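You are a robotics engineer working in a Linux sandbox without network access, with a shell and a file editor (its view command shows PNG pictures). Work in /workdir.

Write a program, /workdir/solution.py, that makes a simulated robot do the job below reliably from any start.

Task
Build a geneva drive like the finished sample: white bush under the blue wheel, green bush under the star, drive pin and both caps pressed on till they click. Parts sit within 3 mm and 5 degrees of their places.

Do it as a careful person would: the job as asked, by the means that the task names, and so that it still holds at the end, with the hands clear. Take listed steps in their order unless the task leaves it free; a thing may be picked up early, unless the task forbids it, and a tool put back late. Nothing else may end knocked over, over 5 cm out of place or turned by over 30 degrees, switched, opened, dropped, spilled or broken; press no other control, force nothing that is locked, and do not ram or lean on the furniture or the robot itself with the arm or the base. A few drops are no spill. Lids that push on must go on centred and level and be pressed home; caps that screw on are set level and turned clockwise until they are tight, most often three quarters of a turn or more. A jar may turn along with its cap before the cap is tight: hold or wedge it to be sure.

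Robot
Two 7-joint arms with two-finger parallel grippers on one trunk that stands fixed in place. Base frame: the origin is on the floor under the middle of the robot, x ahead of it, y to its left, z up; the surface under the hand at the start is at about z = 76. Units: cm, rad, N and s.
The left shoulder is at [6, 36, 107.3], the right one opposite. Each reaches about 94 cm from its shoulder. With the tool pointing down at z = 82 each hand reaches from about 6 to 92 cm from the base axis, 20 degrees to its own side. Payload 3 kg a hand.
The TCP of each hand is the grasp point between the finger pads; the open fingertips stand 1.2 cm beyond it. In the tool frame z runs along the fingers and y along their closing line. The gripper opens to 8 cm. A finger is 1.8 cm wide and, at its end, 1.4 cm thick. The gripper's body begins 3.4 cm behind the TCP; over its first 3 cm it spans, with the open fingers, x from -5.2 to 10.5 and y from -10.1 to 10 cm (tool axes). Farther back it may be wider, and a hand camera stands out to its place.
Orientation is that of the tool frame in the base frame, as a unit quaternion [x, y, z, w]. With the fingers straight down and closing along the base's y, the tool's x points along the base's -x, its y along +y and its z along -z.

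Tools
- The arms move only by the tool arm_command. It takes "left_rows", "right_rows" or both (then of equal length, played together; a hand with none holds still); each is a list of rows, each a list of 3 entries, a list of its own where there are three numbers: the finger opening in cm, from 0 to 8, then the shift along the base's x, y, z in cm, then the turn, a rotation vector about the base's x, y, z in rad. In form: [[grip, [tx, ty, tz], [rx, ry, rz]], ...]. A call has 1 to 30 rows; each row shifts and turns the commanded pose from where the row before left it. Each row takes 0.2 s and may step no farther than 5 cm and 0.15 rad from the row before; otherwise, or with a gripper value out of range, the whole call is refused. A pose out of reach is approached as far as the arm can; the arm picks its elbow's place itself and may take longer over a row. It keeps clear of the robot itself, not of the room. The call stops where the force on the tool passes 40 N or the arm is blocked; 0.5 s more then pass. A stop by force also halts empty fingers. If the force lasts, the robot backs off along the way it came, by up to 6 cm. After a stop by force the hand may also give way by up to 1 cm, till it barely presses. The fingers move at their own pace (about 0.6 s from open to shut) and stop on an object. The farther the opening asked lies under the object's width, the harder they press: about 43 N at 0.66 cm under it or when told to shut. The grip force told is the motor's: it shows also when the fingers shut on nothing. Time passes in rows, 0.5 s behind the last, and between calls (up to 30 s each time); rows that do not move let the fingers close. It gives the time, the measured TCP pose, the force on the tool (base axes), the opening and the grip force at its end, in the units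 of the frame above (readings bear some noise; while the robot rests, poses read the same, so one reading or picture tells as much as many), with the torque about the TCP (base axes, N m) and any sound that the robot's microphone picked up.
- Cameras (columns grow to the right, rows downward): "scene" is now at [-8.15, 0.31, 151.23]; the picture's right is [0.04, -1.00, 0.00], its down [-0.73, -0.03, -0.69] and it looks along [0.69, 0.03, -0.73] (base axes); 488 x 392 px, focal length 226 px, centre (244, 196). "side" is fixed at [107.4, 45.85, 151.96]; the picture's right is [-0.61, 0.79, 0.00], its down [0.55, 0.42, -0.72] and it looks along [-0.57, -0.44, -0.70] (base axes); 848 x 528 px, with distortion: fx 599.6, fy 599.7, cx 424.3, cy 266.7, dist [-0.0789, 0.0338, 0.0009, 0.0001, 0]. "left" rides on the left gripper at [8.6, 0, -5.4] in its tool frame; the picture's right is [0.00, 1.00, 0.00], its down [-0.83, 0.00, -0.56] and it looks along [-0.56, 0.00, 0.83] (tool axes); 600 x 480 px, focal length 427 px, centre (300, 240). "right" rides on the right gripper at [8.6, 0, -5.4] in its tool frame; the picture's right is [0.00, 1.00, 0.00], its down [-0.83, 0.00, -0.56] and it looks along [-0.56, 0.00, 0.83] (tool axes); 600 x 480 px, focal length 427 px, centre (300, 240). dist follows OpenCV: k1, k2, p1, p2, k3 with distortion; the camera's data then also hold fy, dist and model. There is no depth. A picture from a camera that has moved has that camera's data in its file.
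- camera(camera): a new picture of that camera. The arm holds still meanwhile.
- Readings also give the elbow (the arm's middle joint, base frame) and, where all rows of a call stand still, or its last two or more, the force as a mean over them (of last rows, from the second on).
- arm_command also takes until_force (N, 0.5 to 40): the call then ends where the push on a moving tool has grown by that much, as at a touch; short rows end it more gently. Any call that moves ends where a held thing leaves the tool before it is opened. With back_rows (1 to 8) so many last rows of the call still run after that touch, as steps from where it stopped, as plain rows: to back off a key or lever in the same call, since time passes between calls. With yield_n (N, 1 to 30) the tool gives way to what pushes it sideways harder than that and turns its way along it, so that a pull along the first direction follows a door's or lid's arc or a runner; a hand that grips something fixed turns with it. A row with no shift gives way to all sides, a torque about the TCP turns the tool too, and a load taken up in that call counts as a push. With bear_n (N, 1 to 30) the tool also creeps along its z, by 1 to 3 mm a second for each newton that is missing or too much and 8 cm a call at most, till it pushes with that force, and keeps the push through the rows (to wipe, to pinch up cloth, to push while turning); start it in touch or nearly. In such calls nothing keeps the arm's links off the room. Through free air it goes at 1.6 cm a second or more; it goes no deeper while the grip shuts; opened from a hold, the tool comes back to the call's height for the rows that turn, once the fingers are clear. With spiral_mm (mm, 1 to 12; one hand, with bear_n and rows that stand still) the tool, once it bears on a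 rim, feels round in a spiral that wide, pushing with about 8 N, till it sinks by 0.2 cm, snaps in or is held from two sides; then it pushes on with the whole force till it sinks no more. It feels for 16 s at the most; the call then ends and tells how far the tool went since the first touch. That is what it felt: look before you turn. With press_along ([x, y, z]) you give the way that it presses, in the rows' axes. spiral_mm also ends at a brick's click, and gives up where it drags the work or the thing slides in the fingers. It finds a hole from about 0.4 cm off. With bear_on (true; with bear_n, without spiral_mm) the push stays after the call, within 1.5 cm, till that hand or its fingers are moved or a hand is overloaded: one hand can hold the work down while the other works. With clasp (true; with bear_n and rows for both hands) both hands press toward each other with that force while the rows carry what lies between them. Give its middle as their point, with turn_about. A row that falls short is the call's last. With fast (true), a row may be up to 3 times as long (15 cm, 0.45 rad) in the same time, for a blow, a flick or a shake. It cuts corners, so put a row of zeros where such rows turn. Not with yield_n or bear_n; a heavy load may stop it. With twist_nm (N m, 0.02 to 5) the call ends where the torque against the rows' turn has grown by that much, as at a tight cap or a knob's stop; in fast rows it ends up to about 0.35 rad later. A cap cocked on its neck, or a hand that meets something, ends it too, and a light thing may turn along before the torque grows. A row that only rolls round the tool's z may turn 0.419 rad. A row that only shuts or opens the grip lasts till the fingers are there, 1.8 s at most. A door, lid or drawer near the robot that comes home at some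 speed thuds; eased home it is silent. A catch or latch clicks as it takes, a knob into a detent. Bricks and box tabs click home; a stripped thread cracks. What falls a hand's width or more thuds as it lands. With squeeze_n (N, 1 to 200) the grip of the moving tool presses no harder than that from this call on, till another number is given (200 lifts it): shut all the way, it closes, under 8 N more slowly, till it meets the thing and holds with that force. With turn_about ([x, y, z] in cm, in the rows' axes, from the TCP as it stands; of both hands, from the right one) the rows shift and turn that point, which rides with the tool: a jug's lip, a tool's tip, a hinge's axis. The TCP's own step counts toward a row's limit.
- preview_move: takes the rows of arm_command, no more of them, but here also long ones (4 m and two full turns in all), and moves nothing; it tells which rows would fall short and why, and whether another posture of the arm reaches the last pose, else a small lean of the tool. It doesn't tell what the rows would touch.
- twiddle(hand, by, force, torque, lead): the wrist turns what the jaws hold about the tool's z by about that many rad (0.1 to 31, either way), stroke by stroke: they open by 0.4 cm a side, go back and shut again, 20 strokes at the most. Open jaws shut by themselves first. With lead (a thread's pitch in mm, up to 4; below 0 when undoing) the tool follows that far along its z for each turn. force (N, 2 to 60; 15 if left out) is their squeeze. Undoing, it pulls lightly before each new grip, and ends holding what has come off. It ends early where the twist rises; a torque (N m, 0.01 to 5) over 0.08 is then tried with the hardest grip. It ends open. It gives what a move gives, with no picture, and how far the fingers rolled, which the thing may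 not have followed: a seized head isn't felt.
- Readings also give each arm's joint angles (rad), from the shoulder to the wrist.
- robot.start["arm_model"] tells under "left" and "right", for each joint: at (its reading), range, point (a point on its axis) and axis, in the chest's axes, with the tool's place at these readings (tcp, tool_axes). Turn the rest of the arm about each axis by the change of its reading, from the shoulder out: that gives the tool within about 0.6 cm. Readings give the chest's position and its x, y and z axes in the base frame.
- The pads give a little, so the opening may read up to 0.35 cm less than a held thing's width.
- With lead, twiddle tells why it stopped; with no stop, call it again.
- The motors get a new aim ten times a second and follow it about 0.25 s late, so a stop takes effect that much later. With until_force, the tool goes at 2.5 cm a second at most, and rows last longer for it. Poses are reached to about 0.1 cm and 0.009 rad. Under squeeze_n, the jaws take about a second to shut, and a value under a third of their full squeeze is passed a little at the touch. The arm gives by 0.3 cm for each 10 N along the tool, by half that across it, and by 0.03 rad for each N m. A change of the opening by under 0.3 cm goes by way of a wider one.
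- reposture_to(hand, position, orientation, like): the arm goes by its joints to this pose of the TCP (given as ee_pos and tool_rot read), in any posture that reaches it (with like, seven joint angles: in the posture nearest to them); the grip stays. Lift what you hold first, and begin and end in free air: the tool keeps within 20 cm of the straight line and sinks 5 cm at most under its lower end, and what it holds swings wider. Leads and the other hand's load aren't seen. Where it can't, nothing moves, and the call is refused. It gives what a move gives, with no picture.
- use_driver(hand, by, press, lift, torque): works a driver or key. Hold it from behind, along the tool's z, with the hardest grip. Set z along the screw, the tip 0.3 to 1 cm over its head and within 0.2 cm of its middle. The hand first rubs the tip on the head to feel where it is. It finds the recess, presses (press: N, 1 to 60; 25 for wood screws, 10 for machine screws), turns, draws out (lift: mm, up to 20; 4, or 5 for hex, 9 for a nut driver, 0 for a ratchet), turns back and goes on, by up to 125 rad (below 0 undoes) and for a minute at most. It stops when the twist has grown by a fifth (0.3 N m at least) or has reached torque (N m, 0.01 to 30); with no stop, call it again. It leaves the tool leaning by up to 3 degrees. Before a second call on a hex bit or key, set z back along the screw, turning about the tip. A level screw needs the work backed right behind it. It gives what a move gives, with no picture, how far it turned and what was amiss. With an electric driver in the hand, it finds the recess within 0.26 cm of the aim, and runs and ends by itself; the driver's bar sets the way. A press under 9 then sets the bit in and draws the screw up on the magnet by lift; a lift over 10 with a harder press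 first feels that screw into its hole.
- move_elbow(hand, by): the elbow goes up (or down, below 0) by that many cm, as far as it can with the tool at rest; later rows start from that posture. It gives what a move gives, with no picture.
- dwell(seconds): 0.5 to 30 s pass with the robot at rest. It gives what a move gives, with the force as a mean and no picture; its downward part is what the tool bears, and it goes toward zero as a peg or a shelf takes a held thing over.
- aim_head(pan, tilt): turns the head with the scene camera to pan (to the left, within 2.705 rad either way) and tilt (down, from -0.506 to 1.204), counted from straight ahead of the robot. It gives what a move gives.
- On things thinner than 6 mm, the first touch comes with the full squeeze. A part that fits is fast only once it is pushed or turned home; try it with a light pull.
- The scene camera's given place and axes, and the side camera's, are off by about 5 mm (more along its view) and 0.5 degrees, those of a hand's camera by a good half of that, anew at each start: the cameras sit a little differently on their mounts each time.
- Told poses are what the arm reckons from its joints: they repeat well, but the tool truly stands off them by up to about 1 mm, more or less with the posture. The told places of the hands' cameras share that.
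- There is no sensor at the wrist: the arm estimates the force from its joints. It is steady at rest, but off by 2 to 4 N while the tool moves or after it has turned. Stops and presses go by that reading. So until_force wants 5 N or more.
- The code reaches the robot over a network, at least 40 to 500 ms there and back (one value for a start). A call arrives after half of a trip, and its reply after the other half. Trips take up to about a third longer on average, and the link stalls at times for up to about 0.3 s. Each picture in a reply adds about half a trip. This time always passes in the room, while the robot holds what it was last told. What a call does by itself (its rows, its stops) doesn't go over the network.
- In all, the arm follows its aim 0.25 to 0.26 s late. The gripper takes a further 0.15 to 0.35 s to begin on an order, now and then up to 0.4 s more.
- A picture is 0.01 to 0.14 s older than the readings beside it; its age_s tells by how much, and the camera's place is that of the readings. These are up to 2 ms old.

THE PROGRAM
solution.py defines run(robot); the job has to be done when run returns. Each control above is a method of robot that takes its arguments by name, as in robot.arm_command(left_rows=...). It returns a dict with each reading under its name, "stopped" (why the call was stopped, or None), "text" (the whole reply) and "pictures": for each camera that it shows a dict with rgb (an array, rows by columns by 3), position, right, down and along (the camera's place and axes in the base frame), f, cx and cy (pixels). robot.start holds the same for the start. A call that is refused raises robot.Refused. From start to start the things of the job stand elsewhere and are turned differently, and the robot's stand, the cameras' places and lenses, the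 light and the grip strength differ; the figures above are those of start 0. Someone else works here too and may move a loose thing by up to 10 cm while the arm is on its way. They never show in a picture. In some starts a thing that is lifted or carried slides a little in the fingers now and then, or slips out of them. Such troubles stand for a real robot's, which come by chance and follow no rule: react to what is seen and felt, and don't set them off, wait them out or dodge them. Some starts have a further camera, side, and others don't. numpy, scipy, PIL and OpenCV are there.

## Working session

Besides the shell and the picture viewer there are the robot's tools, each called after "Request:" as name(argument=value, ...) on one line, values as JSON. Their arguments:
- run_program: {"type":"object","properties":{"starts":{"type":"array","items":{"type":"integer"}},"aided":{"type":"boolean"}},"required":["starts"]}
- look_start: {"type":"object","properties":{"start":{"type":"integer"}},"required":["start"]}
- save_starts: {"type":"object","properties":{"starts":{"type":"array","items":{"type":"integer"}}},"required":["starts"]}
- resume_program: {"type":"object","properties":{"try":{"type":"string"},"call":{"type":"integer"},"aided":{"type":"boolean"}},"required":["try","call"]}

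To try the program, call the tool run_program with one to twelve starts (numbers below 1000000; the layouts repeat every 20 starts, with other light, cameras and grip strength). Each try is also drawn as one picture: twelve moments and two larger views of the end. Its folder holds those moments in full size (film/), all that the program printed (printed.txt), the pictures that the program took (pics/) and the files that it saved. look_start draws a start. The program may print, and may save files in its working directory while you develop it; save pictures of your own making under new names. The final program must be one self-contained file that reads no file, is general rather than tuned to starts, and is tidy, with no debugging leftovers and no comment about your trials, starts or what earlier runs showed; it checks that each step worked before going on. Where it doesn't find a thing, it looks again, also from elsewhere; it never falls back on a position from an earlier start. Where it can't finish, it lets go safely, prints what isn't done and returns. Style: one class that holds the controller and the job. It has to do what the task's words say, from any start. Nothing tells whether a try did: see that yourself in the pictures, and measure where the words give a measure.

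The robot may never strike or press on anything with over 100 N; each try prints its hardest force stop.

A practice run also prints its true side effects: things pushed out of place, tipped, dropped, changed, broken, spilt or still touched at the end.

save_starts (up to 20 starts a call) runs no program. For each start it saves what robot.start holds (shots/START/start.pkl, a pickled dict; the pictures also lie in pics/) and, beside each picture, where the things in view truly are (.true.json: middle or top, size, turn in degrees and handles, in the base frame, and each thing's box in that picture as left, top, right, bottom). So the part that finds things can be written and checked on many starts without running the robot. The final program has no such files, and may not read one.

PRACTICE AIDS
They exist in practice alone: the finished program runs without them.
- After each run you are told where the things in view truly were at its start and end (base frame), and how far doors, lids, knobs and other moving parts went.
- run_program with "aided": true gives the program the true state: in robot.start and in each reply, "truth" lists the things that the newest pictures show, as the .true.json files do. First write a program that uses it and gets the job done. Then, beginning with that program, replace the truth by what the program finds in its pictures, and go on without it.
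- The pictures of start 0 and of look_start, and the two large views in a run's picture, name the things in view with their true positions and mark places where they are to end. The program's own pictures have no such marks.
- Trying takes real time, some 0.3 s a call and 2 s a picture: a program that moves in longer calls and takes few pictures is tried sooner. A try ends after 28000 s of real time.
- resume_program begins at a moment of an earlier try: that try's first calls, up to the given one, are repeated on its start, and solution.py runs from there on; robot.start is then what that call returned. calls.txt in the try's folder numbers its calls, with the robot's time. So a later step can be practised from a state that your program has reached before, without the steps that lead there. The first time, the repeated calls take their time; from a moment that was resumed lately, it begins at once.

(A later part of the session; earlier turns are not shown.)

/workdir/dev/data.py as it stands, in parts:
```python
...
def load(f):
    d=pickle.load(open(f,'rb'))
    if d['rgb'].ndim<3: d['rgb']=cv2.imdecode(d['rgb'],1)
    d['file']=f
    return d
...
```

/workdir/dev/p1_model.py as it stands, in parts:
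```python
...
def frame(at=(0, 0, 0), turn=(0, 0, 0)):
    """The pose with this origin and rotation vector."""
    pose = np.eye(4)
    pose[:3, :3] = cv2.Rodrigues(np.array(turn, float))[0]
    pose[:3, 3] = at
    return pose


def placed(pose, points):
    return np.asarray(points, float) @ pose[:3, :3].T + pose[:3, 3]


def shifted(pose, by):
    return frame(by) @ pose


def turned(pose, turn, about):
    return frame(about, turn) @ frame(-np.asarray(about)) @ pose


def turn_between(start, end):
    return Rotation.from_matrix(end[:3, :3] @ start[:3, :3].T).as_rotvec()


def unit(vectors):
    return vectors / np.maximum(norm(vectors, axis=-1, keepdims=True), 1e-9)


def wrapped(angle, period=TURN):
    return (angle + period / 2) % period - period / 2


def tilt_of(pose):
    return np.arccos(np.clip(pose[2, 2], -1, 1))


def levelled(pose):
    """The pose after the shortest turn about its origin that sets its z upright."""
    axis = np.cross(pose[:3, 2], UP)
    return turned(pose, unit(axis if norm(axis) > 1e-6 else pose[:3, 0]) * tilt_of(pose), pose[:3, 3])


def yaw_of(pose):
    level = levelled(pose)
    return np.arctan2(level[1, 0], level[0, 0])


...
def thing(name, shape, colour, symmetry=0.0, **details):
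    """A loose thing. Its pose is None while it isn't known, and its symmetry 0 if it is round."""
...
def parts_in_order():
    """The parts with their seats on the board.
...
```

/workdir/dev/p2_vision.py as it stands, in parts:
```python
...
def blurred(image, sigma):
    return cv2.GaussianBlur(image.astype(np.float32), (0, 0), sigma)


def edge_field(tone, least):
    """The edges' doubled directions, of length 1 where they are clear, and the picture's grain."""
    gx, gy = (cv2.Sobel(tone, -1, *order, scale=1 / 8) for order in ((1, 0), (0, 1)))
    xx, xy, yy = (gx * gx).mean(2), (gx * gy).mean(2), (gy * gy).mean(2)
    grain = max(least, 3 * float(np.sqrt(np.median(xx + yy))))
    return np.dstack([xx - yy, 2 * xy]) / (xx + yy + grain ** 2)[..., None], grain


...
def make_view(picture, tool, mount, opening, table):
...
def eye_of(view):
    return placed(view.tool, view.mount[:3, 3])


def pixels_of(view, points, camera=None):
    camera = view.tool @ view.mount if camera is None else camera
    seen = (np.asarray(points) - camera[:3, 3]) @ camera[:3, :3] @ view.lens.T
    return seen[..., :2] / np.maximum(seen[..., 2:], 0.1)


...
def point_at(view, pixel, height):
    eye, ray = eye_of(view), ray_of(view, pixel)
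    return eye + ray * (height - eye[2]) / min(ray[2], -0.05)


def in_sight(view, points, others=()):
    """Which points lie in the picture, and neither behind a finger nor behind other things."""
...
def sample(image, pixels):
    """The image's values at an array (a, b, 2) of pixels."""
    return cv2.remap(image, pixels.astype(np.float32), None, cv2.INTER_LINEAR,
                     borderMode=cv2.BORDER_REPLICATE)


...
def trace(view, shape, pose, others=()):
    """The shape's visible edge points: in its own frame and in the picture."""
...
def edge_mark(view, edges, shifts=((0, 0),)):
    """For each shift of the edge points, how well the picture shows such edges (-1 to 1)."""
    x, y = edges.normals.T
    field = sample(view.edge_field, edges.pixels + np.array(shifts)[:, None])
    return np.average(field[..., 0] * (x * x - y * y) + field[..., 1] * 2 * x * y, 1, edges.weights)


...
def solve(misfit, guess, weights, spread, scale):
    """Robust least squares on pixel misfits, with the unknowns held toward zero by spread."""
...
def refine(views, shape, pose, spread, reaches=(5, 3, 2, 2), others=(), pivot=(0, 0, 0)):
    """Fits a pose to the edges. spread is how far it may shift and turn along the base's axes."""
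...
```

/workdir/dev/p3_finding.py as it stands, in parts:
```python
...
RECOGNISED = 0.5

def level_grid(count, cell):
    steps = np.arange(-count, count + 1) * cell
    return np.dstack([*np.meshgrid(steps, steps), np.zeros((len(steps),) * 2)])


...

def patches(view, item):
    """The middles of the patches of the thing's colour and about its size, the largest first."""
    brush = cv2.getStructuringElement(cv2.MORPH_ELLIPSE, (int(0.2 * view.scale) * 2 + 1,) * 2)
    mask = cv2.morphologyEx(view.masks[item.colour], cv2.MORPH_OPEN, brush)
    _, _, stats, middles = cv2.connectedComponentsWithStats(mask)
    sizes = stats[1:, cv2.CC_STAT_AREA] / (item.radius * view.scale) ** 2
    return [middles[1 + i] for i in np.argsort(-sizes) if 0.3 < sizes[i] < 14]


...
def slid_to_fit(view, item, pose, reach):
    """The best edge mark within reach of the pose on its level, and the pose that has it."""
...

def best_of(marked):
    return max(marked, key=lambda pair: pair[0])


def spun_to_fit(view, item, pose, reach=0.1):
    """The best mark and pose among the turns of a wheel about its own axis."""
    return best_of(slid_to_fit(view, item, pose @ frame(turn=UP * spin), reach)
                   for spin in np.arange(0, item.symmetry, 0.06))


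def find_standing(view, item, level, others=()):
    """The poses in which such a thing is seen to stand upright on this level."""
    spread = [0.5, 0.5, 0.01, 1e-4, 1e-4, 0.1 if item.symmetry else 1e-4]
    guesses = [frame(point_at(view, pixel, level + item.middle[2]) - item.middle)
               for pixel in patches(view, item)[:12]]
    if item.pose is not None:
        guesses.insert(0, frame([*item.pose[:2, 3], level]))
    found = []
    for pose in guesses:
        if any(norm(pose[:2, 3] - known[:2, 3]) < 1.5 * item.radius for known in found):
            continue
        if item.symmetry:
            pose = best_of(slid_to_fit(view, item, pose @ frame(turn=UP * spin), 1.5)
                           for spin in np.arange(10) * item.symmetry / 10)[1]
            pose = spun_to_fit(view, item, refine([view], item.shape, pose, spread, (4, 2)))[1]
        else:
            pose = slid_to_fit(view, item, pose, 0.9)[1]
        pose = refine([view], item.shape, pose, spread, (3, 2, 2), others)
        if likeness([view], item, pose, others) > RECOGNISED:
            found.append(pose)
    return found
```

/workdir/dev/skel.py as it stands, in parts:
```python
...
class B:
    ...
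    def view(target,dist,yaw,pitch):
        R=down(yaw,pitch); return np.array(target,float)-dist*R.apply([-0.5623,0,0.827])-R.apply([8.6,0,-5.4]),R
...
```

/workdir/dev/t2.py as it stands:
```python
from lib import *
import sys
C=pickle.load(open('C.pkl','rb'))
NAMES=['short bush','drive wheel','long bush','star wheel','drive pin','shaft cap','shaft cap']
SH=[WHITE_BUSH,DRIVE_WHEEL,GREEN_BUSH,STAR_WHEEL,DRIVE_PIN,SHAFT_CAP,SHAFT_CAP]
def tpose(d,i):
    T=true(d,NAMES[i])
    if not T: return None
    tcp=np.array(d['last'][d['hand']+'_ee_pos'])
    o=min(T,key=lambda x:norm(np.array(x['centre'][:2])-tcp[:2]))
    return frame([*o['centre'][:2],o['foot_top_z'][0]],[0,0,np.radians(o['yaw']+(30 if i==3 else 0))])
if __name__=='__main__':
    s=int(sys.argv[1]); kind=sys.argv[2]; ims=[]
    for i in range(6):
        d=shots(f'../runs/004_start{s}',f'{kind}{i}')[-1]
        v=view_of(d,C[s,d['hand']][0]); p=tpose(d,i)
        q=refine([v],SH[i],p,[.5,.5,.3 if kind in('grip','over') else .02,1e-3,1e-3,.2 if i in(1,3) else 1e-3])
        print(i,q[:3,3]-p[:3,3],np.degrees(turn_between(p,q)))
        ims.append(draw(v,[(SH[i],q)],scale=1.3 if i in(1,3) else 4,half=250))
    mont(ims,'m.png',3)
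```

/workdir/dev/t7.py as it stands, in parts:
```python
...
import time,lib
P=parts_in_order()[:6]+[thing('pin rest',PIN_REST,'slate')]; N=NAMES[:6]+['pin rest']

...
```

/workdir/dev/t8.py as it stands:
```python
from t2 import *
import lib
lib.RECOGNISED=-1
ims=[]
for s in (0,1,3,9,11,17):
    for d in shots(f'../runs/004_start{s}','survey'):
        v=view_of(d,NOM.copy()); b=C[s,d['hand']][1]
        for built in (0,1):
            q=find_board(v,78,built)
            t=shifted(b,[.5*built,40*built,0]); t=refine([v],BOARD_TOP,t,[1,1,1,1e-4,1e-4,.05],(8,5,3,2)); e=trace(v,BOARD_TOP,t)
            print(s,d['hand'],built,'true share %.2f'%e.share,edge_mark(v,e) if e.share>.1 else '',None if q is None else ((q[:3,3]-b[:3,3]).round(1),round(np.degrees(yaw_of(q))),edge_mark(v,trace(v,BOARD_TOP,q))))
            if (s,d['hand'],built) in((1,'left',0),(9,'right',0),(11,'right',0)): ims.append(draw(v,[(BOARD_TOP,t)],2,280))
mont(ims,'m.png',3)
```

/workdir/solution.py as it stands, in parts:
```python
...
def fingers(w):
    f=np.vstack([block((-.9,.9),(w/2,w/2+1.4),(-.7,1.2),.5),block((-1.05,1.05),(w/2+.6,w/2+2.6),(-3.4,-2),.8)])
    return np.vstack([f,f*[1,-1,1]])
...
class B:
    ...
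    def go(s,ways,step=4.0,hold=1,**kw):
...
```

View /workdir/dev/m.png

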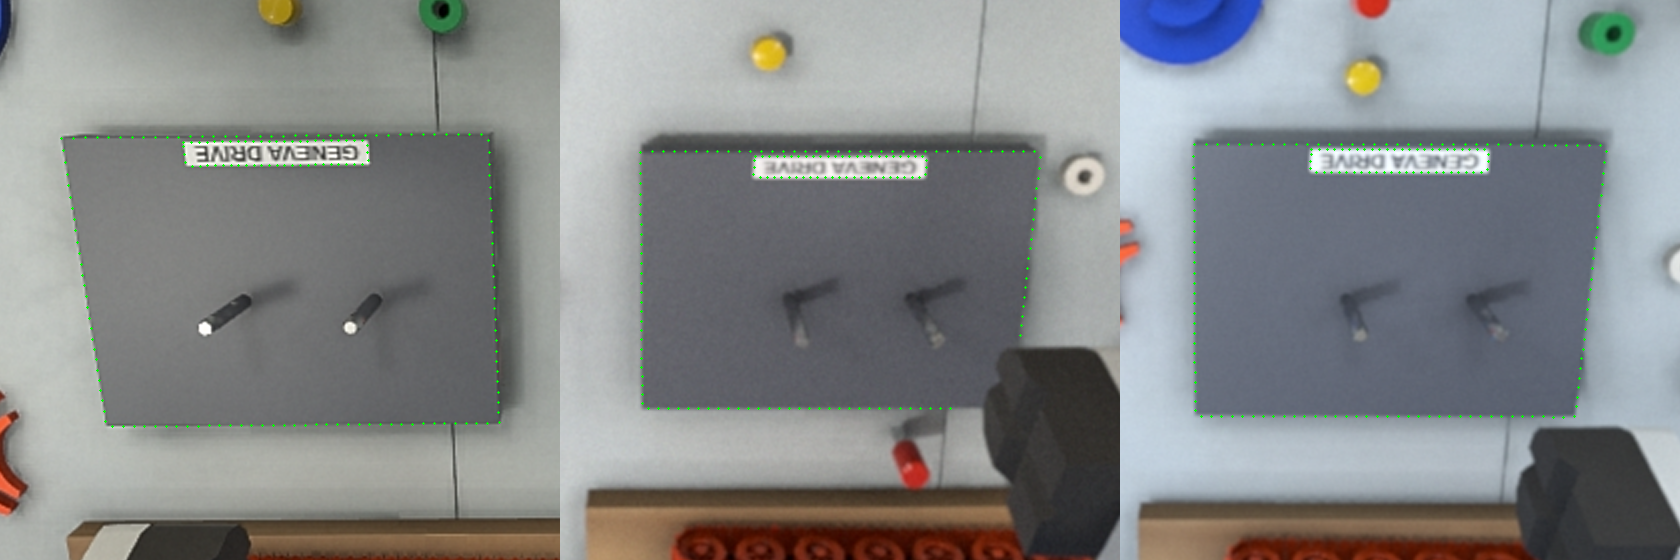

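```bash
cd /workdir/dev; python - <<'E'
s=open('p3_finding.py').read()
a=s.index("def level_grid"); b=s.index("def patches")
s=s[:a]+'''def best_of(marked):
    return max(marked, key=lambda pair: pair[0])


def find_board(view, height, built):
    """The pose of the bare board, or of the built sample; None if it isn't seen."""
    cell = 0.4
    steps = np.arange(-100, 101) * cell
    points = np.dstack([*np.meshgrid(steps, steps), np.zeros((201, 201))])
    points += point_at(view, view.size / 2, height)
    pixels, seen = pixels_of(view, points), in_sight(view, points)
    field = edge_field(blurred(sample(view.tone, pixels), 0.8), 0.02)[0] * seen[..., None]
    orange = cv2.blur(sample(view.masks["orange"], pixels).astype(np.float32), (31, 31))

    def best_at(yaw):
        stencil = np.zeros((81, 81, 2), np.float32)
        turn = frame(turn=UP * yaw)[:2, :2].T
        for layer in BOARD_TOP:
            column, row = np.round(layer.xy @ turn / cell + 40).astype(int).T
            x, y = (layer.outward @ turn).T
            stencil[row, column] = np.c_[x * x - y * y, 2 * x * y]
        merit = sum(cv2.filter2D(field[..., i], -1, stencil[..., i]) for i in (0, 1))
        merit *= (orange > 0.1) == built
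        return merit.max(), frame(points.reshape(-1, 3)[merit.argmax()], UP * yaw)

    def refined(pose):
        pose = refine([view], BOARD_TOP, pose, [1, 1, 1, 1e-4, 1e-4, 0.05], (6, 4, 3, 2))
        edges = trace(view, BOARD_TOP, pose)
        return edge_mark(view, edges)[0] * edges.share if edges.share > 0.6 else 0, pose

    rough = best_of(best_at(yaw) for yaw in np.arange(120) * TURN / 120)[1]
    mark, pose = best_of(refined(rough @ frame((x, 0, 0), UP * yaw))
                         for x in (0, -0.7, 0.7) for yaw in (0, TURN / 2))
    return pose if mark > (0.5 if built else 0.65) else None


'''+s[b:]
s=s.replace('''def best_of(marked):
    return max(marked, key=lambda pair: pair[0])


def spun''','def spun')
open('p3_finding.py','w').write(s)
E
time python t8.py
```

```text
0 left 0 true share 0.97 [0.967] (array([0.1, 0.2, 0.8]), 0, array([0.968]))
0 left 1 true share 0.34 [0.788] None
0 right 0 true share 0.52 [0.905] None
0 right 1 true share 0.00  None
1 left 0 true share 1.00 [0.889] (array([-0.4, -0.1, -0. ]), 0, array([0.888]))
1 left 1 true share 0.80 [0.87] (array([-0.1, 39.5, -0. ]), 0, array([0.87]))
1 right 0 true share 0.96 [0.838] (array([-0.5, -0.1,  0.3]), 0, array([0.839]))
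1 right 1 true share 0.00  None
3 left 0 true share 0.94 [0.921] (array([ 0.1, -0.4, -0.9]), 0, array([0.921]))
3 left 1 true share 1.00 [0.722] (array([ 0.4, 39.4, -0.5]), 0, array([0.756]))
3 right 0 true share 1.00 [0.894] (array([-0.5,  0.3,  0.4]), 0, array([0.894]))
3 right 1 true share 0.00  (array([22.2,  2.4, -1.3]), 180, array([0.658]))
9 left 0 true share 0.67 [0.936] None
9 left 1 true share 0.89 [0.837] (array([ 0.9, 40.2, -0.3]), 0, array([0.846]))
9 right 0 true share 0.93 [0.935] (array([ 0.1, -0.1, -0.3]), 0, array([0.936]))
9 right 1 true share 0.00  None
11 left 0 true share 0.78 [0.861] None
11 left 1 true share 1.00 [0.782] (array([ 0.4, 40.3, -0.3]), 0, array([0.781]))
11 right 0 true share 1.00 [0.947] (array([-0.2, -0.2, -0.3]), 0, array([0.947]))
11 right 1 true share 0.00  None
17 left 0 true share 0.84 [0.904] (array([-0.2,  0.6,  0.5]), 0, array([0.879]))
17 left 1 true share 0.75 [0.823] (array([ 0.9, 40. , -0.5]), 0, array([0.793]))
17 right 0 true share 0.84 [0.873] (array([-0.2, -0.3,  0.6]), 0, array([0.873]))
17 right 1 true share 0.00  None
real	0m14.007s
user	0m13.948s
sys	0m0.120s
```

```bash
cd /workdir; python - <<'E'
import pickle,numpy as np
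np.set_printoptions(precision=2,suppress=True,linewidth=200)
S=[pickle.load(open(f'shots/{s}/start.pkl','rb')) for s in range(20)]
d=S[0]; print([k for k in d]); print({k:(v if k!='rgb' else 0) for k,v in d['pictures']['left'].items()})
m=d['arm_model']['left']; print(m)
for k in ('chest position','chest axes','left_ee_pos','right_ee_pos','left_tool_rot','right_tool_rot'):
    v=np.array([s[k] for s in S]).reshape(20,-1); print(k,v.min(0),v.max(0))
E
```

```text
['stopped', 'text', 't', 'left_ee_pos', 'left_tool_rot', 'left_ft_force', 'left_torque', 'left_gripper_width', 'left_gripper_force', 'left_joint angles', 'left_elbow', 'right_ee_pos', 'right_tool_rot', 'right_ft_force', 'right_torque', 'right_gripper_width', 'right_gripper_force', 'right_joint angles', 'right_elbow', 'chest position', 'chest axes', 'head pan, tilt', 'pictures', 'arm_model']
{'position': array([ 39.56,  32.02, 116.24]), 'right': array([-0.,  1., -0.]), 'down': array([0.83, 0.  , 0.56]), 'along': array([ 0.56,  0.  , -0.83]), 'f': 427.2, 'cx': 300.0, 'cy': 240.0, 'age_s': 0.052, 'rgb': 0}
{'at': [0.04154, -0.40561, 0.04503, 2.39529, 0.01937, 1.15227, 0.07505], 'range': [[-2.86234, 2.86234], [-1.72788, 1.72788], [-2.86234, 2.86234], [0.10472, 3.03687], [-2.86234, 2.86234], [-0.57596, 3.12414], [-3.64774, 2.07694]], 'point': [[6.0, 36.0, 0.0], [6.0, 36.0, 0.0], [-6.46, 36.52, 29.03], [1.09, 35.83, 32.29], [39.4, 32.79, 24.19], [39.4, 32.79, 24.19], [48.17, 32.13, 13.49]], 'axis': [[0.0, 0.0, -1.0], [0.0414, 0.9991, 0.0], [0.3943, -0.0164, -0.9188], [0.0828, 0.9964, 0.0178], [-0.9109, 0.0684, 0.407], [0.0749, 0.9972, 0.0], [0.0005, -0.0001, 1.0]], 'slides': [False, False, False, False, False, False, False], 'tcp': [48.17, 32.13, 3.49], 'tool_axes': [[-1.0, 0.0, 0.0005], [0.0, 1.0, 0.0001], [-0.0005,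 0.0001, -1.0]]}
chest position [ -0.02  -0.03 107.28] [  0.02   0.02 107.34]
chest axes [ 1. -0.  0.  0.  1.  0.  0.  0.  1.] [1. 0. 0. 0. 1. 0. 0. 0. 1.]
left_ee_pos [ 41.64  11.96 100.27] [ 64.76  39.23 110.9 ]
right_ee_pos [ 40.92 -35.21 100.29] [ 66.62   1.82 110.85]
left_tool_rot [-0.  1. -0. -0.] [0. 1. 0. 0.]
right_tool_rot [-0.  1.  0. -0.] [0. 1. 0. 0.]
```

```bash
cd /workdir/dev; python - <<'E'
s=open('p3_finding.py').read()
s=s.replace('''    orange = cv2.blur(sample(view.masks["orange"], pixels).astype(np.float32), (31, 31))
''','''    orange, blue = (cv2.blur(sample(view.masks[colour], pixels).astype(np.float32), (31, 31))
                    for colour in ("orange", "blue"))
    allowed = (orange > 0.1) & (blue > 0.01) if built else orange < 0.1
''').replace("        merit *= (orange > 0.1) == built\n        return merit.max()","        return merit.max()").replace("merit = sum(cv2.filter2D","merit = allowed * sum(cv2.filter2D")
s+='''

def attitudes(item):
    """Ways in which a fallen thing may lie: wheels lean, and small parts may be any way up."""
    step, most = (0.2, 0.85) if item.symmetry else (TURN / 16, 3.2)
    for tilt in np.arange(0, most, step):
        for way in np.linspace(0, TURN, max(1, round(TURN * np.sin(tilt) / step)), endpoint=False):
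            yield frame(turn=tilt * np.array([np.cos(way), np.sin(way), 0]))


def crossing(views, points):
    """The point nearest to the lines of sight, one from each view to its point."""
    rays = [unit(point - eye_of(view)) for view, point in zip(views, points)]
    across = [1.001 * np.eye(3) - np.outer(ray, ray) for ray in rays]
    return np.linalg.solve(sum(across), sum(weight @ point for weight, point in zip(across, points)))


def find_fallen(views, item, table, others):
    """The pose of a thing that may lie anyhow and on anything, from views round it; else None."""
    clouds = [blurred(view.masks[item.colour], 0.5 * min(item.radius, 2) * view.scale) for view in views]
    middles = []
    for view in views:
        for pixel in patches(view, item)[:4]:
            line = np.array([point_at(view, pixel, table + height) for height in np.arange(0.4, 8, 0.2)])
            agreement = sum(sample(cloud, pixels_of(each, line)[None])[0]
                            for cloud, each in zip(clouds, views))
            middles.append((agreement.max(), line[agreement.argmax()]))

    tried = [placed(other.pose, other.middle) for other in others if other.shape is item.shape]
    found = [(RECOGNISED, None)]
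    for agreement, middle in sorted(middles, key=lambda pair: -pair[0]):
        if agreement < 0.8 or any(norm(middle - old) < 1.2 * item.radius for old in tried):
            continue
        tried.append(middle)
        guesses = []
        for attitude in attitudes(item):
            pose = frame(middle) @ attitude @ frame(-item.middle)
            marks, poses = zip(*(slid_to_fit(view, item, pose, 0.6) for view in views))
            centre = crossing(views, [placed(each, item.middle) for each in poses])
            guesses.append((sum(marks), shifted(pose, centre - middle)))
        for _, pose in sorted(guesses, key=lambda pair: -pair[0])[:6]:
            pose = refine(views, item.shape, pose, [1, 1, 1, 0.3, 0.3, 0.3], (8, 5, 3, 2, 2), others,
                          item.middle)
            found.append((likeness(views, item, pose, others), pose))
    return best_of(found)[1]
'''
open('p3_finding.py','w').write(s)
E
cat > p4_planning.py <<'E'


# ---------------------------------------------------------------------------------- planning
# A solid is (pose, half sizes, radius, bottom, top): a rectangle, grown by radius and drawn up.

SIDE = {"left": 1, "right": -1}
DOWN = frame(turn=(0, np.pi, 0))
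STRETCH = 70.6
IMPOSSIBLE = 100.0


def shoulder_of(hand):
    return np.array([6, 36 * SIDE[hand], 107.3])


def bearing(hand, point):
    x, y, _ = point - shoulder_of(hand)
    return np.arctan2(y, x)


def posture(hand, tool):
    """The wrist's place, its distance from the shoulder, and the angles of its last two joints."""
    along = tool[:3, 2]
    knuckle = tool[:3, 3] - 20.7 * along - shoulder_of(hand)
    outward = unit(knuckle - (knuckle @ along) * along)
    wrist = knuckle - 8.8 * outward
    stretch = norm(wrist)
    forearm = np.arccos(min(1, (39.3 ** 2 + stretch ** 2 - 32.7 ** 2) / (2 * 39.3 * stretch))) + 0.21
    roll = SIDE[hand] * np.arctan2(np.cross(outward, tool[:3, 0]) @ along, -outward @ tool[:3, 0])
    return Record(wrist=shoulder_of(hand) + wrist, stretch=stretch, roll=wrapped(roll + TURN / 8),
                  bend=np.arctan2(wrist @ outward, wrist @ along) - forearm)


def block(*spans, spacing=1.0):
    """Points on the faces of a box."""
    steps = [np.linspace(low, high, int(np.ceil((high - low) / spacing)) + 1) for low, high in spans]
    points = np.array(list(product(*steps)))
    return points[((points == points.min(0)) | (points == points.max(0))).any(1)]


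HAND_BODY = np.vstack([block((-2.1, 2.1), (-10.2, 10.2), (-6, -3.4)),
                       block((-3.1, 3.1), (-10.3, 10.3), (-11, -7), spacing=2),
                       block((-5.3, -2), (-1.9, 1.9), (-7.5, -3.4)),
                       block((6.6, 10.6), (-2.2, 2.2), (-7.5, -3.4)),
                       block((-4.5, 4.5), (-4.5, 4.5), (-26, -13), spacing=3)])
FINGER = np.vstack([block((-0.9, 0.9), (0, 1.4), (-0.7, 1.2), spacing=0.5),
                    block((-1.05, 1.05), (0.6, 2.6), (-3.4, -2))])


def hand_points(opening):
    finger = FINGER + [0, opening / 2, 0]
    return np.vstack([HAND_BODY, finger, finger * [1, -1, 1]])


def hull_of(item):
    return np.vstack([np.c_[layer.xy, np.full(len(layer.xy), height)]
                      for layer in item.shape for height in layer.heights[[0, -1]]])


def solids_of(item):
    return [(item.pose, (0, 0), layer.radius, *layer.heights[[0, -1]]) for layer in item.shape]


def gaps_to(solids, points):
    """The least distance of the points from each solid."""
    gaps = []
    for pose, half, radius, bottom, top in solids:
        local = (points - pose[:3, 3]) @ pose[:3, :3]
        out = np.hypot(*np.maximum(abs(local[:, :2]) - half, 0).T) - radius
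        gaps.append(np.maximum(out, np.maximum(local[:, 2] - top, bottom - local[:, 2])).min())
    return np.array(gaps)


def effort(hand, tool, opening, solids):
    """How awkward a tool pose is for the arm and how cramped; IMPOSSIBLE if it can't be taken."""
    arm, lean = posture(hand, tool), tilt_of(tool @ DOWN)
    if lean > 1.2 or not 28 < arm.stretch < STRETCH or abs(arm.roll) > 2.5 or not -0.35 < arm.bend < 2.8:
        return IMPOSSIBLE
    gaps = gaps_to(solids, np.vstack([placed(tool, hand_points(opening)), arm.wrist - 7.5 * UP]))
    if gaps.min() < 0.1:
        return IMPOSSIBLE
    return (3 * (np.maximum(0, 1 - gaps) ** 2).sum() + 2 * lean + 0.3 * max(0, arm.stretch - 67)
            + 0.1 * abs(arm.roll - 0.5) + 2 * max(0, 0.3 - arm.bend))


def grasp_of(part, poses, lean, spin):
    """The tool's pose in the part's frame, as deep as the fingertips have room at these poses."""
    grasp = frame(UP * part.grip, UP * spin) @ frame(turn=(0, lean, 0)) @ DOWN
    beyond = 1.2
    for pose in poses:
        if tilt_of(pose) < 1.0:
            upward, room = UP, part.grip - part.ledge
        else:
            upward = pose[2, :3]
            room = part.grip * upward[2] - (hull_of(part) @ upward).min()
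        across, _, along = abs(upward @ grasp[:3, :3])
        beyond = min(beyond, (room - 0.15 - 0.9 * across) / max(along, 0.01))
    return grasp @ frame(UP * (beyond - 1.2)) if beyond > -0.15 else None


def transfers(part, goal, drops, solids):
    """Ways to carry the part to goal, or to a turn of it that looks the same; the best first."""
    level_spin = np.arctan2(*part.pose[2, 1::-1]) if tilt_of(part.pose) > 0.02 else 0
    steps = np.arange(36) * TURN / 36
    turns = np.arange(0, TURN - 0.01, part.symmetry) if part.symmetry else steps
    leans = sorted(np.arange(-3, 4) * 0.15 if part.symmetry else np.arange(-30, 31) * 0.1, key=abs)
    rests = [part.pose] + ([goal] if tilt_of(goal) < 1.0 else [])
    ways = []
    for lean, hand in product(leans, SIDE):
        if ways and tilt_of(part.pose) < 0.02 and abs(lean) > min(abs(way.lean) for way in ways) + 0.25:
            break
        grasps = [grasp_of(part, rests, lean, level_spin + step) for step in steps]
        picks = sorted(((effort(hand, part.pose @ grasp, part.width + 1.2, solids), grasp)
                        for grasp in grasps if grasp is not None), key=lambda pair: pair[0])
        options = []
        for cost, grasp in picks if part.symmetry else picks[:1]:
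            for turn, drop in product(turns, drops) if cost < IMPOSSIBLE else ():
                end = goal @ frame(turn=UP * turn)
                total = cost + drop + effort(hand, shifted(end, UP * drop) @ grasp, part.width + 0.7, solids)
                options.append(Record(cost=total, hand=hand, lean=lean, grasp=grasp, goal=end, drop=drop))
        ways += sorted((way for way in options if way.cost < IMPOSSIBLE), key=lambda way: way.cost)[:1]
    return sorted(ways, key=lambda way: way.cost)


def sweep(hand, start, end):
    """Poses from start to end, turning the way round that the wrist allows."""
    def state(tool):
        pose = tool @ DOWN
        middle = bearing(hand, tool[:3, 3]) - SIDE[hand] * TURN / 8
        return np.r_[tool[:3, 3], turn_between(levelled(pose), pose), middle + wrapped(yaw_of(pose) - middle)]

    first, last = state(start), state(end)
    count = int(max(norm((last - first)[:3]) / 2.4, norm((last - first)[3:]) / 0.13)) + 2
    return [frame(now[:3], now[3:6]) @ frame(turn=UP * now[6]) @ DOWN
            for now in np.linspace(first, last, count)]


def viewpoint(hand, target, distance, yaw, pitch):
    """The tool pose from which the hand's camera sees target, drawn in to where the arm reaches."""
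    tool = frame(target, UP * yaw) @ frame(turn=(0, pitch, 0)) @ DOWN
    tool = tool @ frame(distance * np.array([0.56, 0, -0.83]) - [8.6, 0, -5.4])
    inward = -frame(turn=UP * bearing(hand, target))[:3, 0]
    for _ in range(60):
        if posture(hand, tool).stretch > STRETCH:
            tool = shifted(tool, 0.5 * inward)
    return tool
E
cat > p5_job.py <<'E'


# --------------------------------------------------------------------------------------- job

class GenevaDriveBuilder:
    """Moves the robot and does the job. One hand works at a time while the other is parked."""

    ATTEMPTS = 9
    TOUCH, PRESS = 9, 16

    def __init__(self, robot):
        self.robot, self.reading = robot, robot.start
        self.hand, self.opening, self.clicks = None, 8.0, 0
        self.load, self.hold = None, None
        self.mounts, self.boards = {}, {}
        self.parts = parts_in_order()
        self.pin_rest = thing("pin rest", PIN_REST, "slate")
        self.sample, self.sample_parts = None, []

    # Moving

    def read(self, name):
        return np.array(self.reading[f"{self.hand}_{name}"], float)

    def tool(self):
        return frame(self.read("ee_pos"), Rotation.from_quat(self.read("tool_rot")).as_rotvec())

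    def rows_through(self, poses, step):
        rows = []
        for here, there in zip([self.tool(), *poses], poses):
            shift, turn = there[:3, 3] - here[:3, 3], turn_between(here, there)
            count = int(max(norm(shift) / step, norm(turn) / 0.145)) + 1
            rows += [[float(self.opening), (shift / count).tolist(), (turn / count).tolist()]] * count
        return rows

    def move(self, *poses, step=3.0, rest=0, **options):
        """Takes the tool through the poses, then rests for some rows. False if it was stopped."""
        rows = self.rows_through(poses, step) + [[float(self.opening), [0, 0, 0], [0, 0, 0]]] * rest
        for first in range(0, len(rows), 30):
            self.reading = self.robot.arm_command(**{f"{self.hand}_rows": rows[first:first + 30]}, **options)
            self.clicks += any(word in str(self.reading.get("heard")) for word in ("snap", "click"))
            if self.reading["stopped"]:
                return False
        return True

    def set_fingers(self, opening):
        self.opening = opening
        self.move(rest=3)

    def raised(self, tool):
        """The tool pose lifted till hand and load pass over all that stands on the bench."""
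        points = hand_points(self.opening)
        if self.load:
            points = np.vstack([points, placed(self.hold, hull_of(self.load))])
        lowest = min(placed(tool, points)[:, 2].min(), posture(self.hand, tool).wrist[2] - 7.5)
        return shifted(tool, UP * max(0, self.table + 8.8 - lowest))

    def travel(self, goal, rest=0):
        """Lifts the tool, takes it across and lowers it to goal. False if it was stopped."""
        way = [self.raised(pose) for pose in sweep(self.hand, self.tool(), goal)]
        return self.move(way[0], *way, goal, rest=rest)

    def park(self):
        self.travel(frame((38, 44 * SIDE[self.hand], self.table + 26)) @ DOWN)

    def use(self, hand):
        if hand != self.hand:
            if self.hand:
                self.park()
            self.hand, self.opening = hand, 8.0

    # What is known of the bench, as the hand at work has measured it

    @property
    def board(self):
        return self.boards[self.hand]

    @property
    def table(self):
        return self.board[2, 3] - BOARD_THICKNESS if self.hand in self.boards else 76.0

    def others(self, item):
        return [other for other in (*self.parts, self.pin_rest, *self.sample_parts)
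                if other is not item and other.pose is not None]

    def obstacles(self, part):
        """Table, boards, shafts and things, and the room behind the board, which is kept out of."""
        boards = [self.board] + ([] if self.sample is None else [self.sample])
        solids = [(self.board, (200, 200), 0, -50, -BOARD_THICKNESS)]
        solids += [(board, BOARD_HALF, 0, -50, 0) for board in boards]
        solids += [(self.board @ frame((*shaft, 0)), (0, 0), 0.5, 0, SHAFT_HEIGHT)
                   for shaft in (WHEEL_SHAFT, STAR_SHAFT)]
        solids += [(self.board @ frame((behind + 50, 0, 0)), (50, 200), 0, -50, top)
                   for behind, top in ((12.3, 0), (16, 5.2), (24, 22))]
        return solids + [solid for other in self.others(part) for solid in solids_of(other)]

    def on_free_table(self, point):
        """Whether the point is over the table round the board, and over neither board."""
        x, y, _ = placed(inv(self.board), point)
        boards = [self.board] + ([] if self.sample is None else [self.sample])
        return (-26 < x < 16 and abs(y) < 45
                and gaps_to([(board, BOARD_HALF, 0, -9, 9) for board in boards], point[None]).min() > 0)

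    # Looking

    def look(self):
        picture = self.robot.camera(camera=self.hand)["pictures"][self.hand]
        axes = np.transpose([picture[name] for name in ("right", "down", "along")])
        camera = frame(picture["position"], Rotation.from_matrix(axes).as_rotvec())
        if self.hand not in self.mounts:
            told = inv(self.tool()) @ camera
            self.mounts[self.hand] = Record(told=told, true=told.copy())
        mount = self.mounts[self.hand]
        tool = camera @ inv(mount.told)
        tool[:3, 3] = self.read("ee_pos")
        return make_view(picture, tool, mount.true, float(self.read("gripper_width")), self.table)

    def look_from(self, target, distance, yaw, pitch):
        self.move(self.raised(self.tool()))
        self.opening = 8.0
        self.travel(viewpoint(self.hand, target, distance, yaw, pitch), rest=3)
        return self.look()

    def look_down(self, target, distance=48):
        return self.look_from(np.array([*target[:2], self.table]), distance, 0, 0.35)

    def look_around(self, target, stations=((22, 1.3, 0), (22, -0.8, 0), (22, -2.9, 0))):
        return [self.look_from(target, distance, bearing(self.hand, target) + SIDE[self.hand] * yaw, pitch)
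                for distance, yaw, pitch in stations]

    def note_standing(self, view, items):
        """Brings up to date the places of those things that the view shows standing on the table."""
        for item in items:
            others = self.others(item)
            twins = [other.pose[:3, 3] for other in others if other.shape is item.shape]
            poses = [pose for pose in find_standing(view, item, self.table)
                     if self.on_free_table(pose[:3, 3]) and all(norm(pose[:3, 3] - twin) > 1.2 for twin in twins)]
            last = self.board if item.pose is None else item.pose
            if poses:
                pose = min(poses, key=lambda pose: norm((pose - last)[:2, 3]))
                if item.pose is None or norm((pose - last)[:2, 3]) < 12:
                    item.pose = pose

    def measure_board(self, board):
        """Calibrates the hand's camera on the board, and so places the board for this hand."""
        stations = ((34, 0, 0.15), (22, 1.5, 0), (21, 0, -0.3), (21, -1.5, 0), (22, -2.9, 0), (22, -2.9, 0.45))
        for _ in range(3):
            measured, misfit = calibrate(self.look_around(board[:3, 3], stations), board)
            if misfit < 0.6:
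                self.boards[self.hand] = measured
                return measured
            del self.mounts[self.hand]
        raise RuntimeError("the board can't be measured")

    def survey(self):
        self.use("left")
        self.use("right")
        for target in ((66, 0), (60, 15), (60, -20), (75, 5), (45, 0)):
            board = find_board(self.look_down(target), self.table + BOARD_THICKNESS, built=False)
            if board is not None:
                break
        else:
            raise RuntimeError("the board isn't to be seen")
        views = []
        for hand, beside in (("right", -14), ("left", 24)):
            self.use(hand)
            board = self.measure_board(board)
            views.append(self.look_down(placed(board, (0, beside, 0))))
        self.sample = find_board(views[-1], board[2, 3], built=True)
        if self.sample is None:
            self.sample = find_board(self.look_down(placed(board, (2, 38, 0)), 40), board[2, 3], built=True)
        if self.sample is not None:
            self.sample_parts = parts_in_order()
            for part in self.sample_parts:
                part.pose = self.sample @ part.seat
        for view in views:
            self.note_standing(view, [item for item in (*self.parts, self.pin_rest) if item.pose is None])
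        for part in self.parts:
            if part.pose is None:
                self.search(part, placed(board, (0, 5, 0)))

    def search(self, part, last_seen):
        """Looks for a part where it was last and then all over the bench, and finds how it lies."""
        part.pose = None
        lookouts = [last_seen, *placed(self.board, [(-10, 15, 0), (-10, -15, 0), (8, -18, 0), (8, 22, 0)])]
        for lookout in lookouts:
            self.use(self.nearer_hand(lookout))
            view = self.look_down(lookout, 42)
            known = [pixels_of(view, placed(other.pose, other.middle))
                     for other in self.others(part) if other.shape is part.shape]
            spots = [point_at(view, pixel, self.table + 1.5) for pixel in patches(view, part)
                     if all(norm(pixel - twin) > view.scale for twin in known)]
            spots = [spot for spot in spots if in_sight(view, spot) and -26 < placed(inv(self.board), spot)[0] < 16]
            for spot in sorted(spots, key=lambda spot: norm(spot - last_seen))[:3]:
                self.use(self.nearer_hand(spot))
                part.pose = find_fallen(self.look_around(spot), part, self.table, self.others(part))
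                if part.pose is not None:
                    return
        raise RuntimeError(f"the {part.name} isn't to be seen")

    def nearer_hand(self, point):
        return min(SIDE, key=lambda hand: norm(point - shoulder_of(hand)) - 8 * (hand == self.hand))

    # Handling

    def pick(self, part, way):
        """Looks at the part from close by and grips it. False if it has to be planned anew."""
        self.use(way.hand)
        planned, self.opening = part.pose, part.width + 1.2
        self.travel(self.raised(planned @ way.grasp), rest=3)
        view = self.look()
        standing = [item for item in (*self.parts, self.pin_rest) if item.pose is None
                    or tilt_of(item.pose) < 0.1 and item.pose[2, 3] < self.table + 0.5]
        self.note_standing(view, standing)
        if all(item is not part for item in standing):
            part.pose = refine([view], part.shape, slid_to_fit(view, part, planned, 0.6)[1],
                               [0.3, 0.3, 0.01, 1e-3, 1e-3, 0.05], others=self.others(part), pivot=part.middle)
        if likeness([view], part, part.pose, self.others(part)) < RECOGNISED:
            self.search(part, planned[:3, 3])
            return False
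        tool = part.pose @ way.grasp
        if (norm((part.pose - planned)[:3, 3]) > 1 or norm(turn_between(planned, part.pose)) > 0.15
                or gaps_to(self.obstacles(part), placed(tool, hand_points(self.opening))).min() < 0.03):
            return False
        self.move(shifted(tool, UP * 3.2), step=2)
        self.move(tool, step=0.5, until_force=self.TOUCH)
        if norm((self.tool() - tool)[:3, 3]) < 0.45:
            self.set_fingers(0)
        if not self.holds(part):
            self.let_go(part)
            self.search(part, planned[:3, 3])
            return False
        hold = inv(self.tool()) @ part.pose
        grip = placed(hold, UP * part.grip)
        hold = turned(hold, hold[1, 2] * np.cross((0, 1, 0), hold[:3, 2]), grip)
        view = self.look()
        pose = refine([view], part.shape, view.tool @ shifted(hold, (0, -grip[1], 0)),
                      [0.1, 0.1, 0.002, 1e-4, 1e-4, 0.02 if part.symmetry else 1e-4], (6, 3, 2))
        self.load, self.hold = part, inv(view.tool) @ pose
        return True

    def holds(self, part):
        return -0.4 < self.read("gripper_width") - part.width < 0.15

    def let_go(self, part):
        self.set_fingers(min(8, max(part.width, self.read("gripper_width")) + 0.7))
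        self.load = None
        self.move(self.raised(shifted(self.tool(), UP * 6)), step=2, rest=3)

    def check_hold(self, part, view):
        """Measures anew how the part sits in the fingers. False if it isn't recognised there."""
        expected = view.tool @ self.hold
        twists = np.arange(-0.3, 0.31, 0.03) if part.symmetry else (0,)

        def best(poses):
            return best_of((edge_mark(view, trace(view, part.shape, pose))[0], pose) for pose in poses)[1]

        pose = best(shifted(expected, UP * slide) for slide in np.arange(-1.3, 0.6, 0.06))
        pose = best(pose @ frame(turn=UP * twist) for twist in twists)
        yaw = 0.05 if part.symmetry else 1e-4
        slid = refine([view], part.shape, pose, [0.002, 0.002, 0.3, 1e-4, 1e-4, yaw])
        askew = refine([view], part.shape, slid_to_fit(view, part, slid, 0.8)[1], [0.3, 0.3, 0.3, 0.1, 0.1, yaw],
                       (12, 8, 5, 3, 2, 2), pivot=UP * part.grip)
        mark, pose = best_of([(likeness([view], part, slid) + 0.1, slid), (likeness([view], part, askew), askew)])
        self.hold = inv(view.tool) @ pose
        return mark > RECOGNISED

    def put_on(self, part, way):
        """Carries the held part over its seat, lowers or presses it home and lets go."""
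        seat = way.goal
        for _ in range(3):
            self.travel(shifted(seat, UP * (part.entry + 1.3)) @ inv(self.hold), rest=3)
            if not self.holds(part):
                break
            view = self.look()
            self.check_hold(part, view)
            if part.shape is DRIVE_PIN:
                seat = shifted(seat, (self.pin_hole(view, part) - seat[:3, 3]) * [1, 1, 0])
            if self.insert(part, seat, way.drop) or not self.holds(part):
                break
        if part.shape is DRIVE_PIN and part.clicked:
            self.turn_crank(part)
        last_seen = (self.tool() @ self.hold)[:3, 3]
        self.let_go(part)
        if not self.find_on_seat(part, self.look()):
            self.search(part, last_seen)

    def pin_hole(self, view, pin):
        wheel = self.parts[1]
        pin.pose = view.tool @ self.hold
        wheel.pose = refine([view], wheel.shape, wheel.pose, [0.1, 0.1, 0.01, 1e-4, 1e-4, 0.05], (8, 5, 3, 2),
                            self.others(wheel))
        return placed(wheel.pose, (CRANK, 0, 0))

    def insert(self, part, seat, drop):
        """Lowers the part onto its seat, feeling for the bore if it catches. True if it got there."""
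        tool, clicks = seat @ inv(self.hold), self.clicks

        def short():
            return (self.tool() - tool)[2, 3]

        for above in (0.7, 0.3):
            self.move(shifted(tool, UP * (part.entry + above)), step=0.4, rest=1, until_force=self.TOUCH)
        depth, force = (-0.8, self.PRESS) if part.clicks else (drop, self.TOUCH)
        self.move(shifted(tool, UP * depth), step=0.2 if part.clicks else 0.35, until_force=force)
        if short() > part.entry - 0.35 and self.clicks == clicks and self.holds(part):
            self.move(rest=30, spiral_mm=4, bear_n=force, press_along=[0, 0, -1])
            self.move(shifted(self.tool(), UP * (depth - short())), step=0.3, until_force=force)
        part.clicked = part.clicks and self.clicks > clicks
        return part.clicked if part.clicks else short() < part.entry - 0.8

    def turn_crank(self, pin):
        """Turns the wheel to its place by the pin, which stands in it and is held."""
        for _ in range(3):
            axle = placed(self.board, (*WHEEL_SHAFT, 0))
            x, y, _ = placed(inv(self.board), (self.tool() @ self.hold)[:3, 3]) - (*WHEEL_SHAFT, 0)
            angle = wrapped(yaw_of(self.parts[1].seat) - np.arctan2(y, x))
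            if abs(angle) < 0.02:
                break
            arm = (self.tool() @ self.hold)[:3, 3] - axle
            self.move(*(shifted(self.tool(), placed(frame(turn=UP * step), arm) - arm)
                        for step in np.linspace(0, angle, int(abs(angle) / 0.08) + 2)[1:]),
                      rest=1, until_force=self.PRESS)

    def find_on_seat(self, part, view):
        """Measures a part that should be on its shaft or in its hole. False if it isn't seen there."""
        seat, others = self.seat_of(part), self.others(part)
        pose = seat
        if part.symmetry:
            pose = best_of((edge_mark(view, trace(view, part.shape, each, others))[0], each)
                           for each in (seat @ frame(turn=UP * spin) for spin in np.arange(-0.5, 0.51, 0.04)))[1]
        pose = refine([view], part.shape, pose, [0.01, 0.01, 0.3, 1e-4, 1e-4, 0.05 if part.symmetry else 1e-4],
                      others=others)
        part.pose = pose
        return likeness([view], part, pose, others) > RECOGNISED

    def seat_of(self, part):
        seat = self.board @ part.seat
        if part.shape is DRIVE_PIN:
            seat[:2, 3] = placed(self.parts[1].pose, (CRANK, 0, 0))[:2]
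        return seat

    def is_seated(self, part):
        offset = inv(self.seat_of(part)) @ part.pose
        return norm(offset[:3, 3]) < 0.3 and tilt_of(offset) < 0.08

    def fit(self, part):
        for _ in range(self.ATTEMPTS):
            if self.is_seated(part):
                part.fitted = True
                return
            ways = transfers(part, self.seat_of(part), part.drops, self.obstacles(part))
            if not ways:
                break
            way = ways[0]
            self.use(way.hand)
            way.goal[:3, 3] = self.seat_of(part)[:3, 3]
            if self.pick(part, way):
                self.put_on(part, way)
        raise RuntimeError(f"the {part.name} can't be fitted")

    def run(self):
        try:
            self.survey()
            for part in self.parts:
                self.fit(part)
        except RuntimeError as trouble:
            print(f"Stopped: {trouble}. Not fitted:", ", ".join(p.name for p in self.parts if not p.fitted))
        self.park()


def run(robot):
    GenevaDriveBuilder(robot).run()
E
cat > harness.py <<'E'


# ================= dev harness =================
import pickle, time, traceback, functools
np.set_printoptions(precision=2, suppress=True, linewidth=200)
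LOG = open('log.txt', 'w')
TN = {'white bush':'short bush','blue wheel':'drive wheel','green bush':'long bush','star':'star wheel','drive pin':'drive pin',"wheel's cap":'shaft cap',"star's cap":'shaft cap','pin rest':'pin rest'}
def log(*a): print(*a, file=LOG, flush=True)
def ps(p): return 'None' if p is None else '%s t%.0f y%.1f' % (p[:3,3], np.degrees(tilt_of(p)), np.degrees(yaw_of(p)))
_lk = likeness; LAST = []
def likeness(*a, **k):
    r = _lk(*a, **k); LAST.append(round(float(r), 2)); return r
_cal = calibrate
def calibrate(v, b):
    r = _cal(v, b); log('cal', ps(r[0]), round(r[1], 2), v[0].mount[:3, 3]); return r
_tr = transfers
def transfers(part, *a):
    t = time.process_time(); r = _tr(part, *a)
    log('plan', part.name, '%.1fs' % (time.process_time() - t), [(w.hand[0], round(w.cost, 1), round(w.lean, 2), w.drop) for w in r[:3]]); return r
class Spy:
    def __init__(s, robot): s.r = robot; s.start = robot.start; s.Refused = robot.Refused; s.truth = robot.start.get('truth'); s.n = 0
    def __getattr__(s, name):
        def call(**k):
            s.n += 1; r = getattr(s.r, name)(**k)
            if name == 'camera': s.truth = r.get('truth'); s.pic = r['pictures'][k['camera']]
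            elif name == 'arm_command':
                h = 'left' if 'left_rows' in k else 'right'; o = {a: b for a, b in k.items() if 'rows' not in a}
                if r['stopped'] or r.get('heard') or 'bear_n' in o or (o and VERBOSE):
                    log('    #%d' % s.n, r['t'], o, r[h + '_ee_pos'], 'F', r[h + '_ft_force'], 'w', r[h + '_gripper_width'], r.get('heard') or '', (r['stopped'] or '')[11:75])
                if 'spiral_mm' in o: log('     ', [l for l in r['text'].split('\n') if not l.startswith(('left', 'right', 'chest', 'head', 't:', 'truth'))][:2])
            elif name == 'preview_move': log('    preview', {a: str(b)[:400] for a, b in r.items() if a != 'truth'})
            return r
        return call
VERBOSE = False
class Dev(GenevaDriveBuilder):
    def look(s):
        v = super().look(); d = dict(s.robot.pic); import sys
        d.update(rgb=cv2.imencode('.png', d['rgb'])[1], truth=s.robot.truth, hand=s.hand, tool=v.tool, mount=v.mount.copy(), opening=v.opening, table=s.table,
                 board=s.boards.get(s.hand), hold=s.hold, poses=[p.pose for p in s.parts])
        f = sys._getframe(1)
        while f.f_code.co_name.startswith(('look', '<', 'wrap')): f = f.f_back
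        pickle.dump(d, open('shot_%03d_%s.pkl' % (s.robot.n, f.f_code.co_name), 'wb'))
        return v
    def err(s, part, pose):
        T = [x for x in s.robot.truth or [] if x['name'] == TN[part.name]]
        if pose is None or not T: return ps(pose) + (' TRUE %s' % [(x['centre'], x['tilt']) for x in T] if T else '')
        c = placed(pose, UP * (part.height / 2)); x = min(T, key=lambda x: norm(c - x['centre']))
        return ps(pose) + ' err %s tt%s' % (c - x['centre'], x['tilt']) + (' yerr %.1f' % np.degrees(wrapped(yaw_of(pose) - np.radians(x['yaw'] + (30 if part.symmetry < 2 else 0)), part.symmetry)) if part.symmetry else '')
def spy(name, after):
    base = getattr(GenevaDriveBuilder, name, None)
    def wrap(s, *a, **k):
        r = base(s, *a, **k); log(' #%d t%.0f %s' % (s.robot.n, s.reading['t'], s.hand[0]), name, r if isinstance(r, (bool, np.bool_)) else '', after(s, r, *a), 'L', LAST[-2:]); LAST.clear(); return r
    if base: setattr(Dev, name, wrap)
spy('survey', lambda s, r: 'sample ' + ps(s.sample) + ''.join('\n   ' + p.name + ' ' + ps(p.pose) for p in (*s.parts, s.pin_rest)))
spy('pick', lambda s, r, p, w: s.err(p, s.tool() @ s.hold if r else p.pose) + (' hold %s w %.2f f %.0f' % (placed(s.hold, UP * p.grip), s.read('gripper_width'), s.read('gripper_force')) if r else ''))
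spy('check_hold', lambda s, r, p, *a: s.err(p, s.tool() @ s.hold) + ' hold %s' % placed(s.hold, UP * p.grip))
spy('insert', lambda s, r, p, seat, *a: 'off %s' % ((s.tool() @ s.hold - seat)[:3, 3]))
spy('pin_hole', lambda s, r, *a: s.err(s.parts[1], s.parts[1].pose))
spy('find_on_seat', lambda s, r, p, *a: s.err(p, p.pose) + ' off %s' % ((p.pose - s.seat_of(p))[:3, 3]))
for _n in ('search', 'set_down', 'push_home'): spy(_n, lambda s, r, p, *a: s.err(p, p.pose))
spy('turn_crank', lambda s, r, *a: ps(s.tool() @ s.hold))
def run(robot):
    try: Dev(Spy(robot)).run()
    except Exception: log(traceback.format_exc()); print(traceback.format_exc()[-600:])
E
cat > build.py <<'E'
import glob,sys
s=''.join(open(f).read() for f in sorted(glob.glob('/workdir/dev/p[0-9]_*.py')))
for a in sys.argv[1:]: s+=open(f'/workdir/dev/{a}.py').read()
compile(s,'s','exec'); open('/workdir/solution.py','w').write(s); print(len(s.split('\n')),'lines')
E
cat > x1.py <<'E'
VERBOSE=True
_sv=Dev.survey
def _s(s):
    s.robot.preview_move(left_rows=[[8,[5,0,-5],[0,0,0]],[8,[0,0,0],[0,0,.5]]])
    s.robot.preview_move(left_rows=[[8,[5,0,-5],[0,0,0]],[8,[70,0,0],[0,0,.5]],[8,[-70,0,0],[0,0,3.5]]])
    _sv(s)
Dev.survey=_s
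E
python build.py harness x1
```

```text
1182 lines
```

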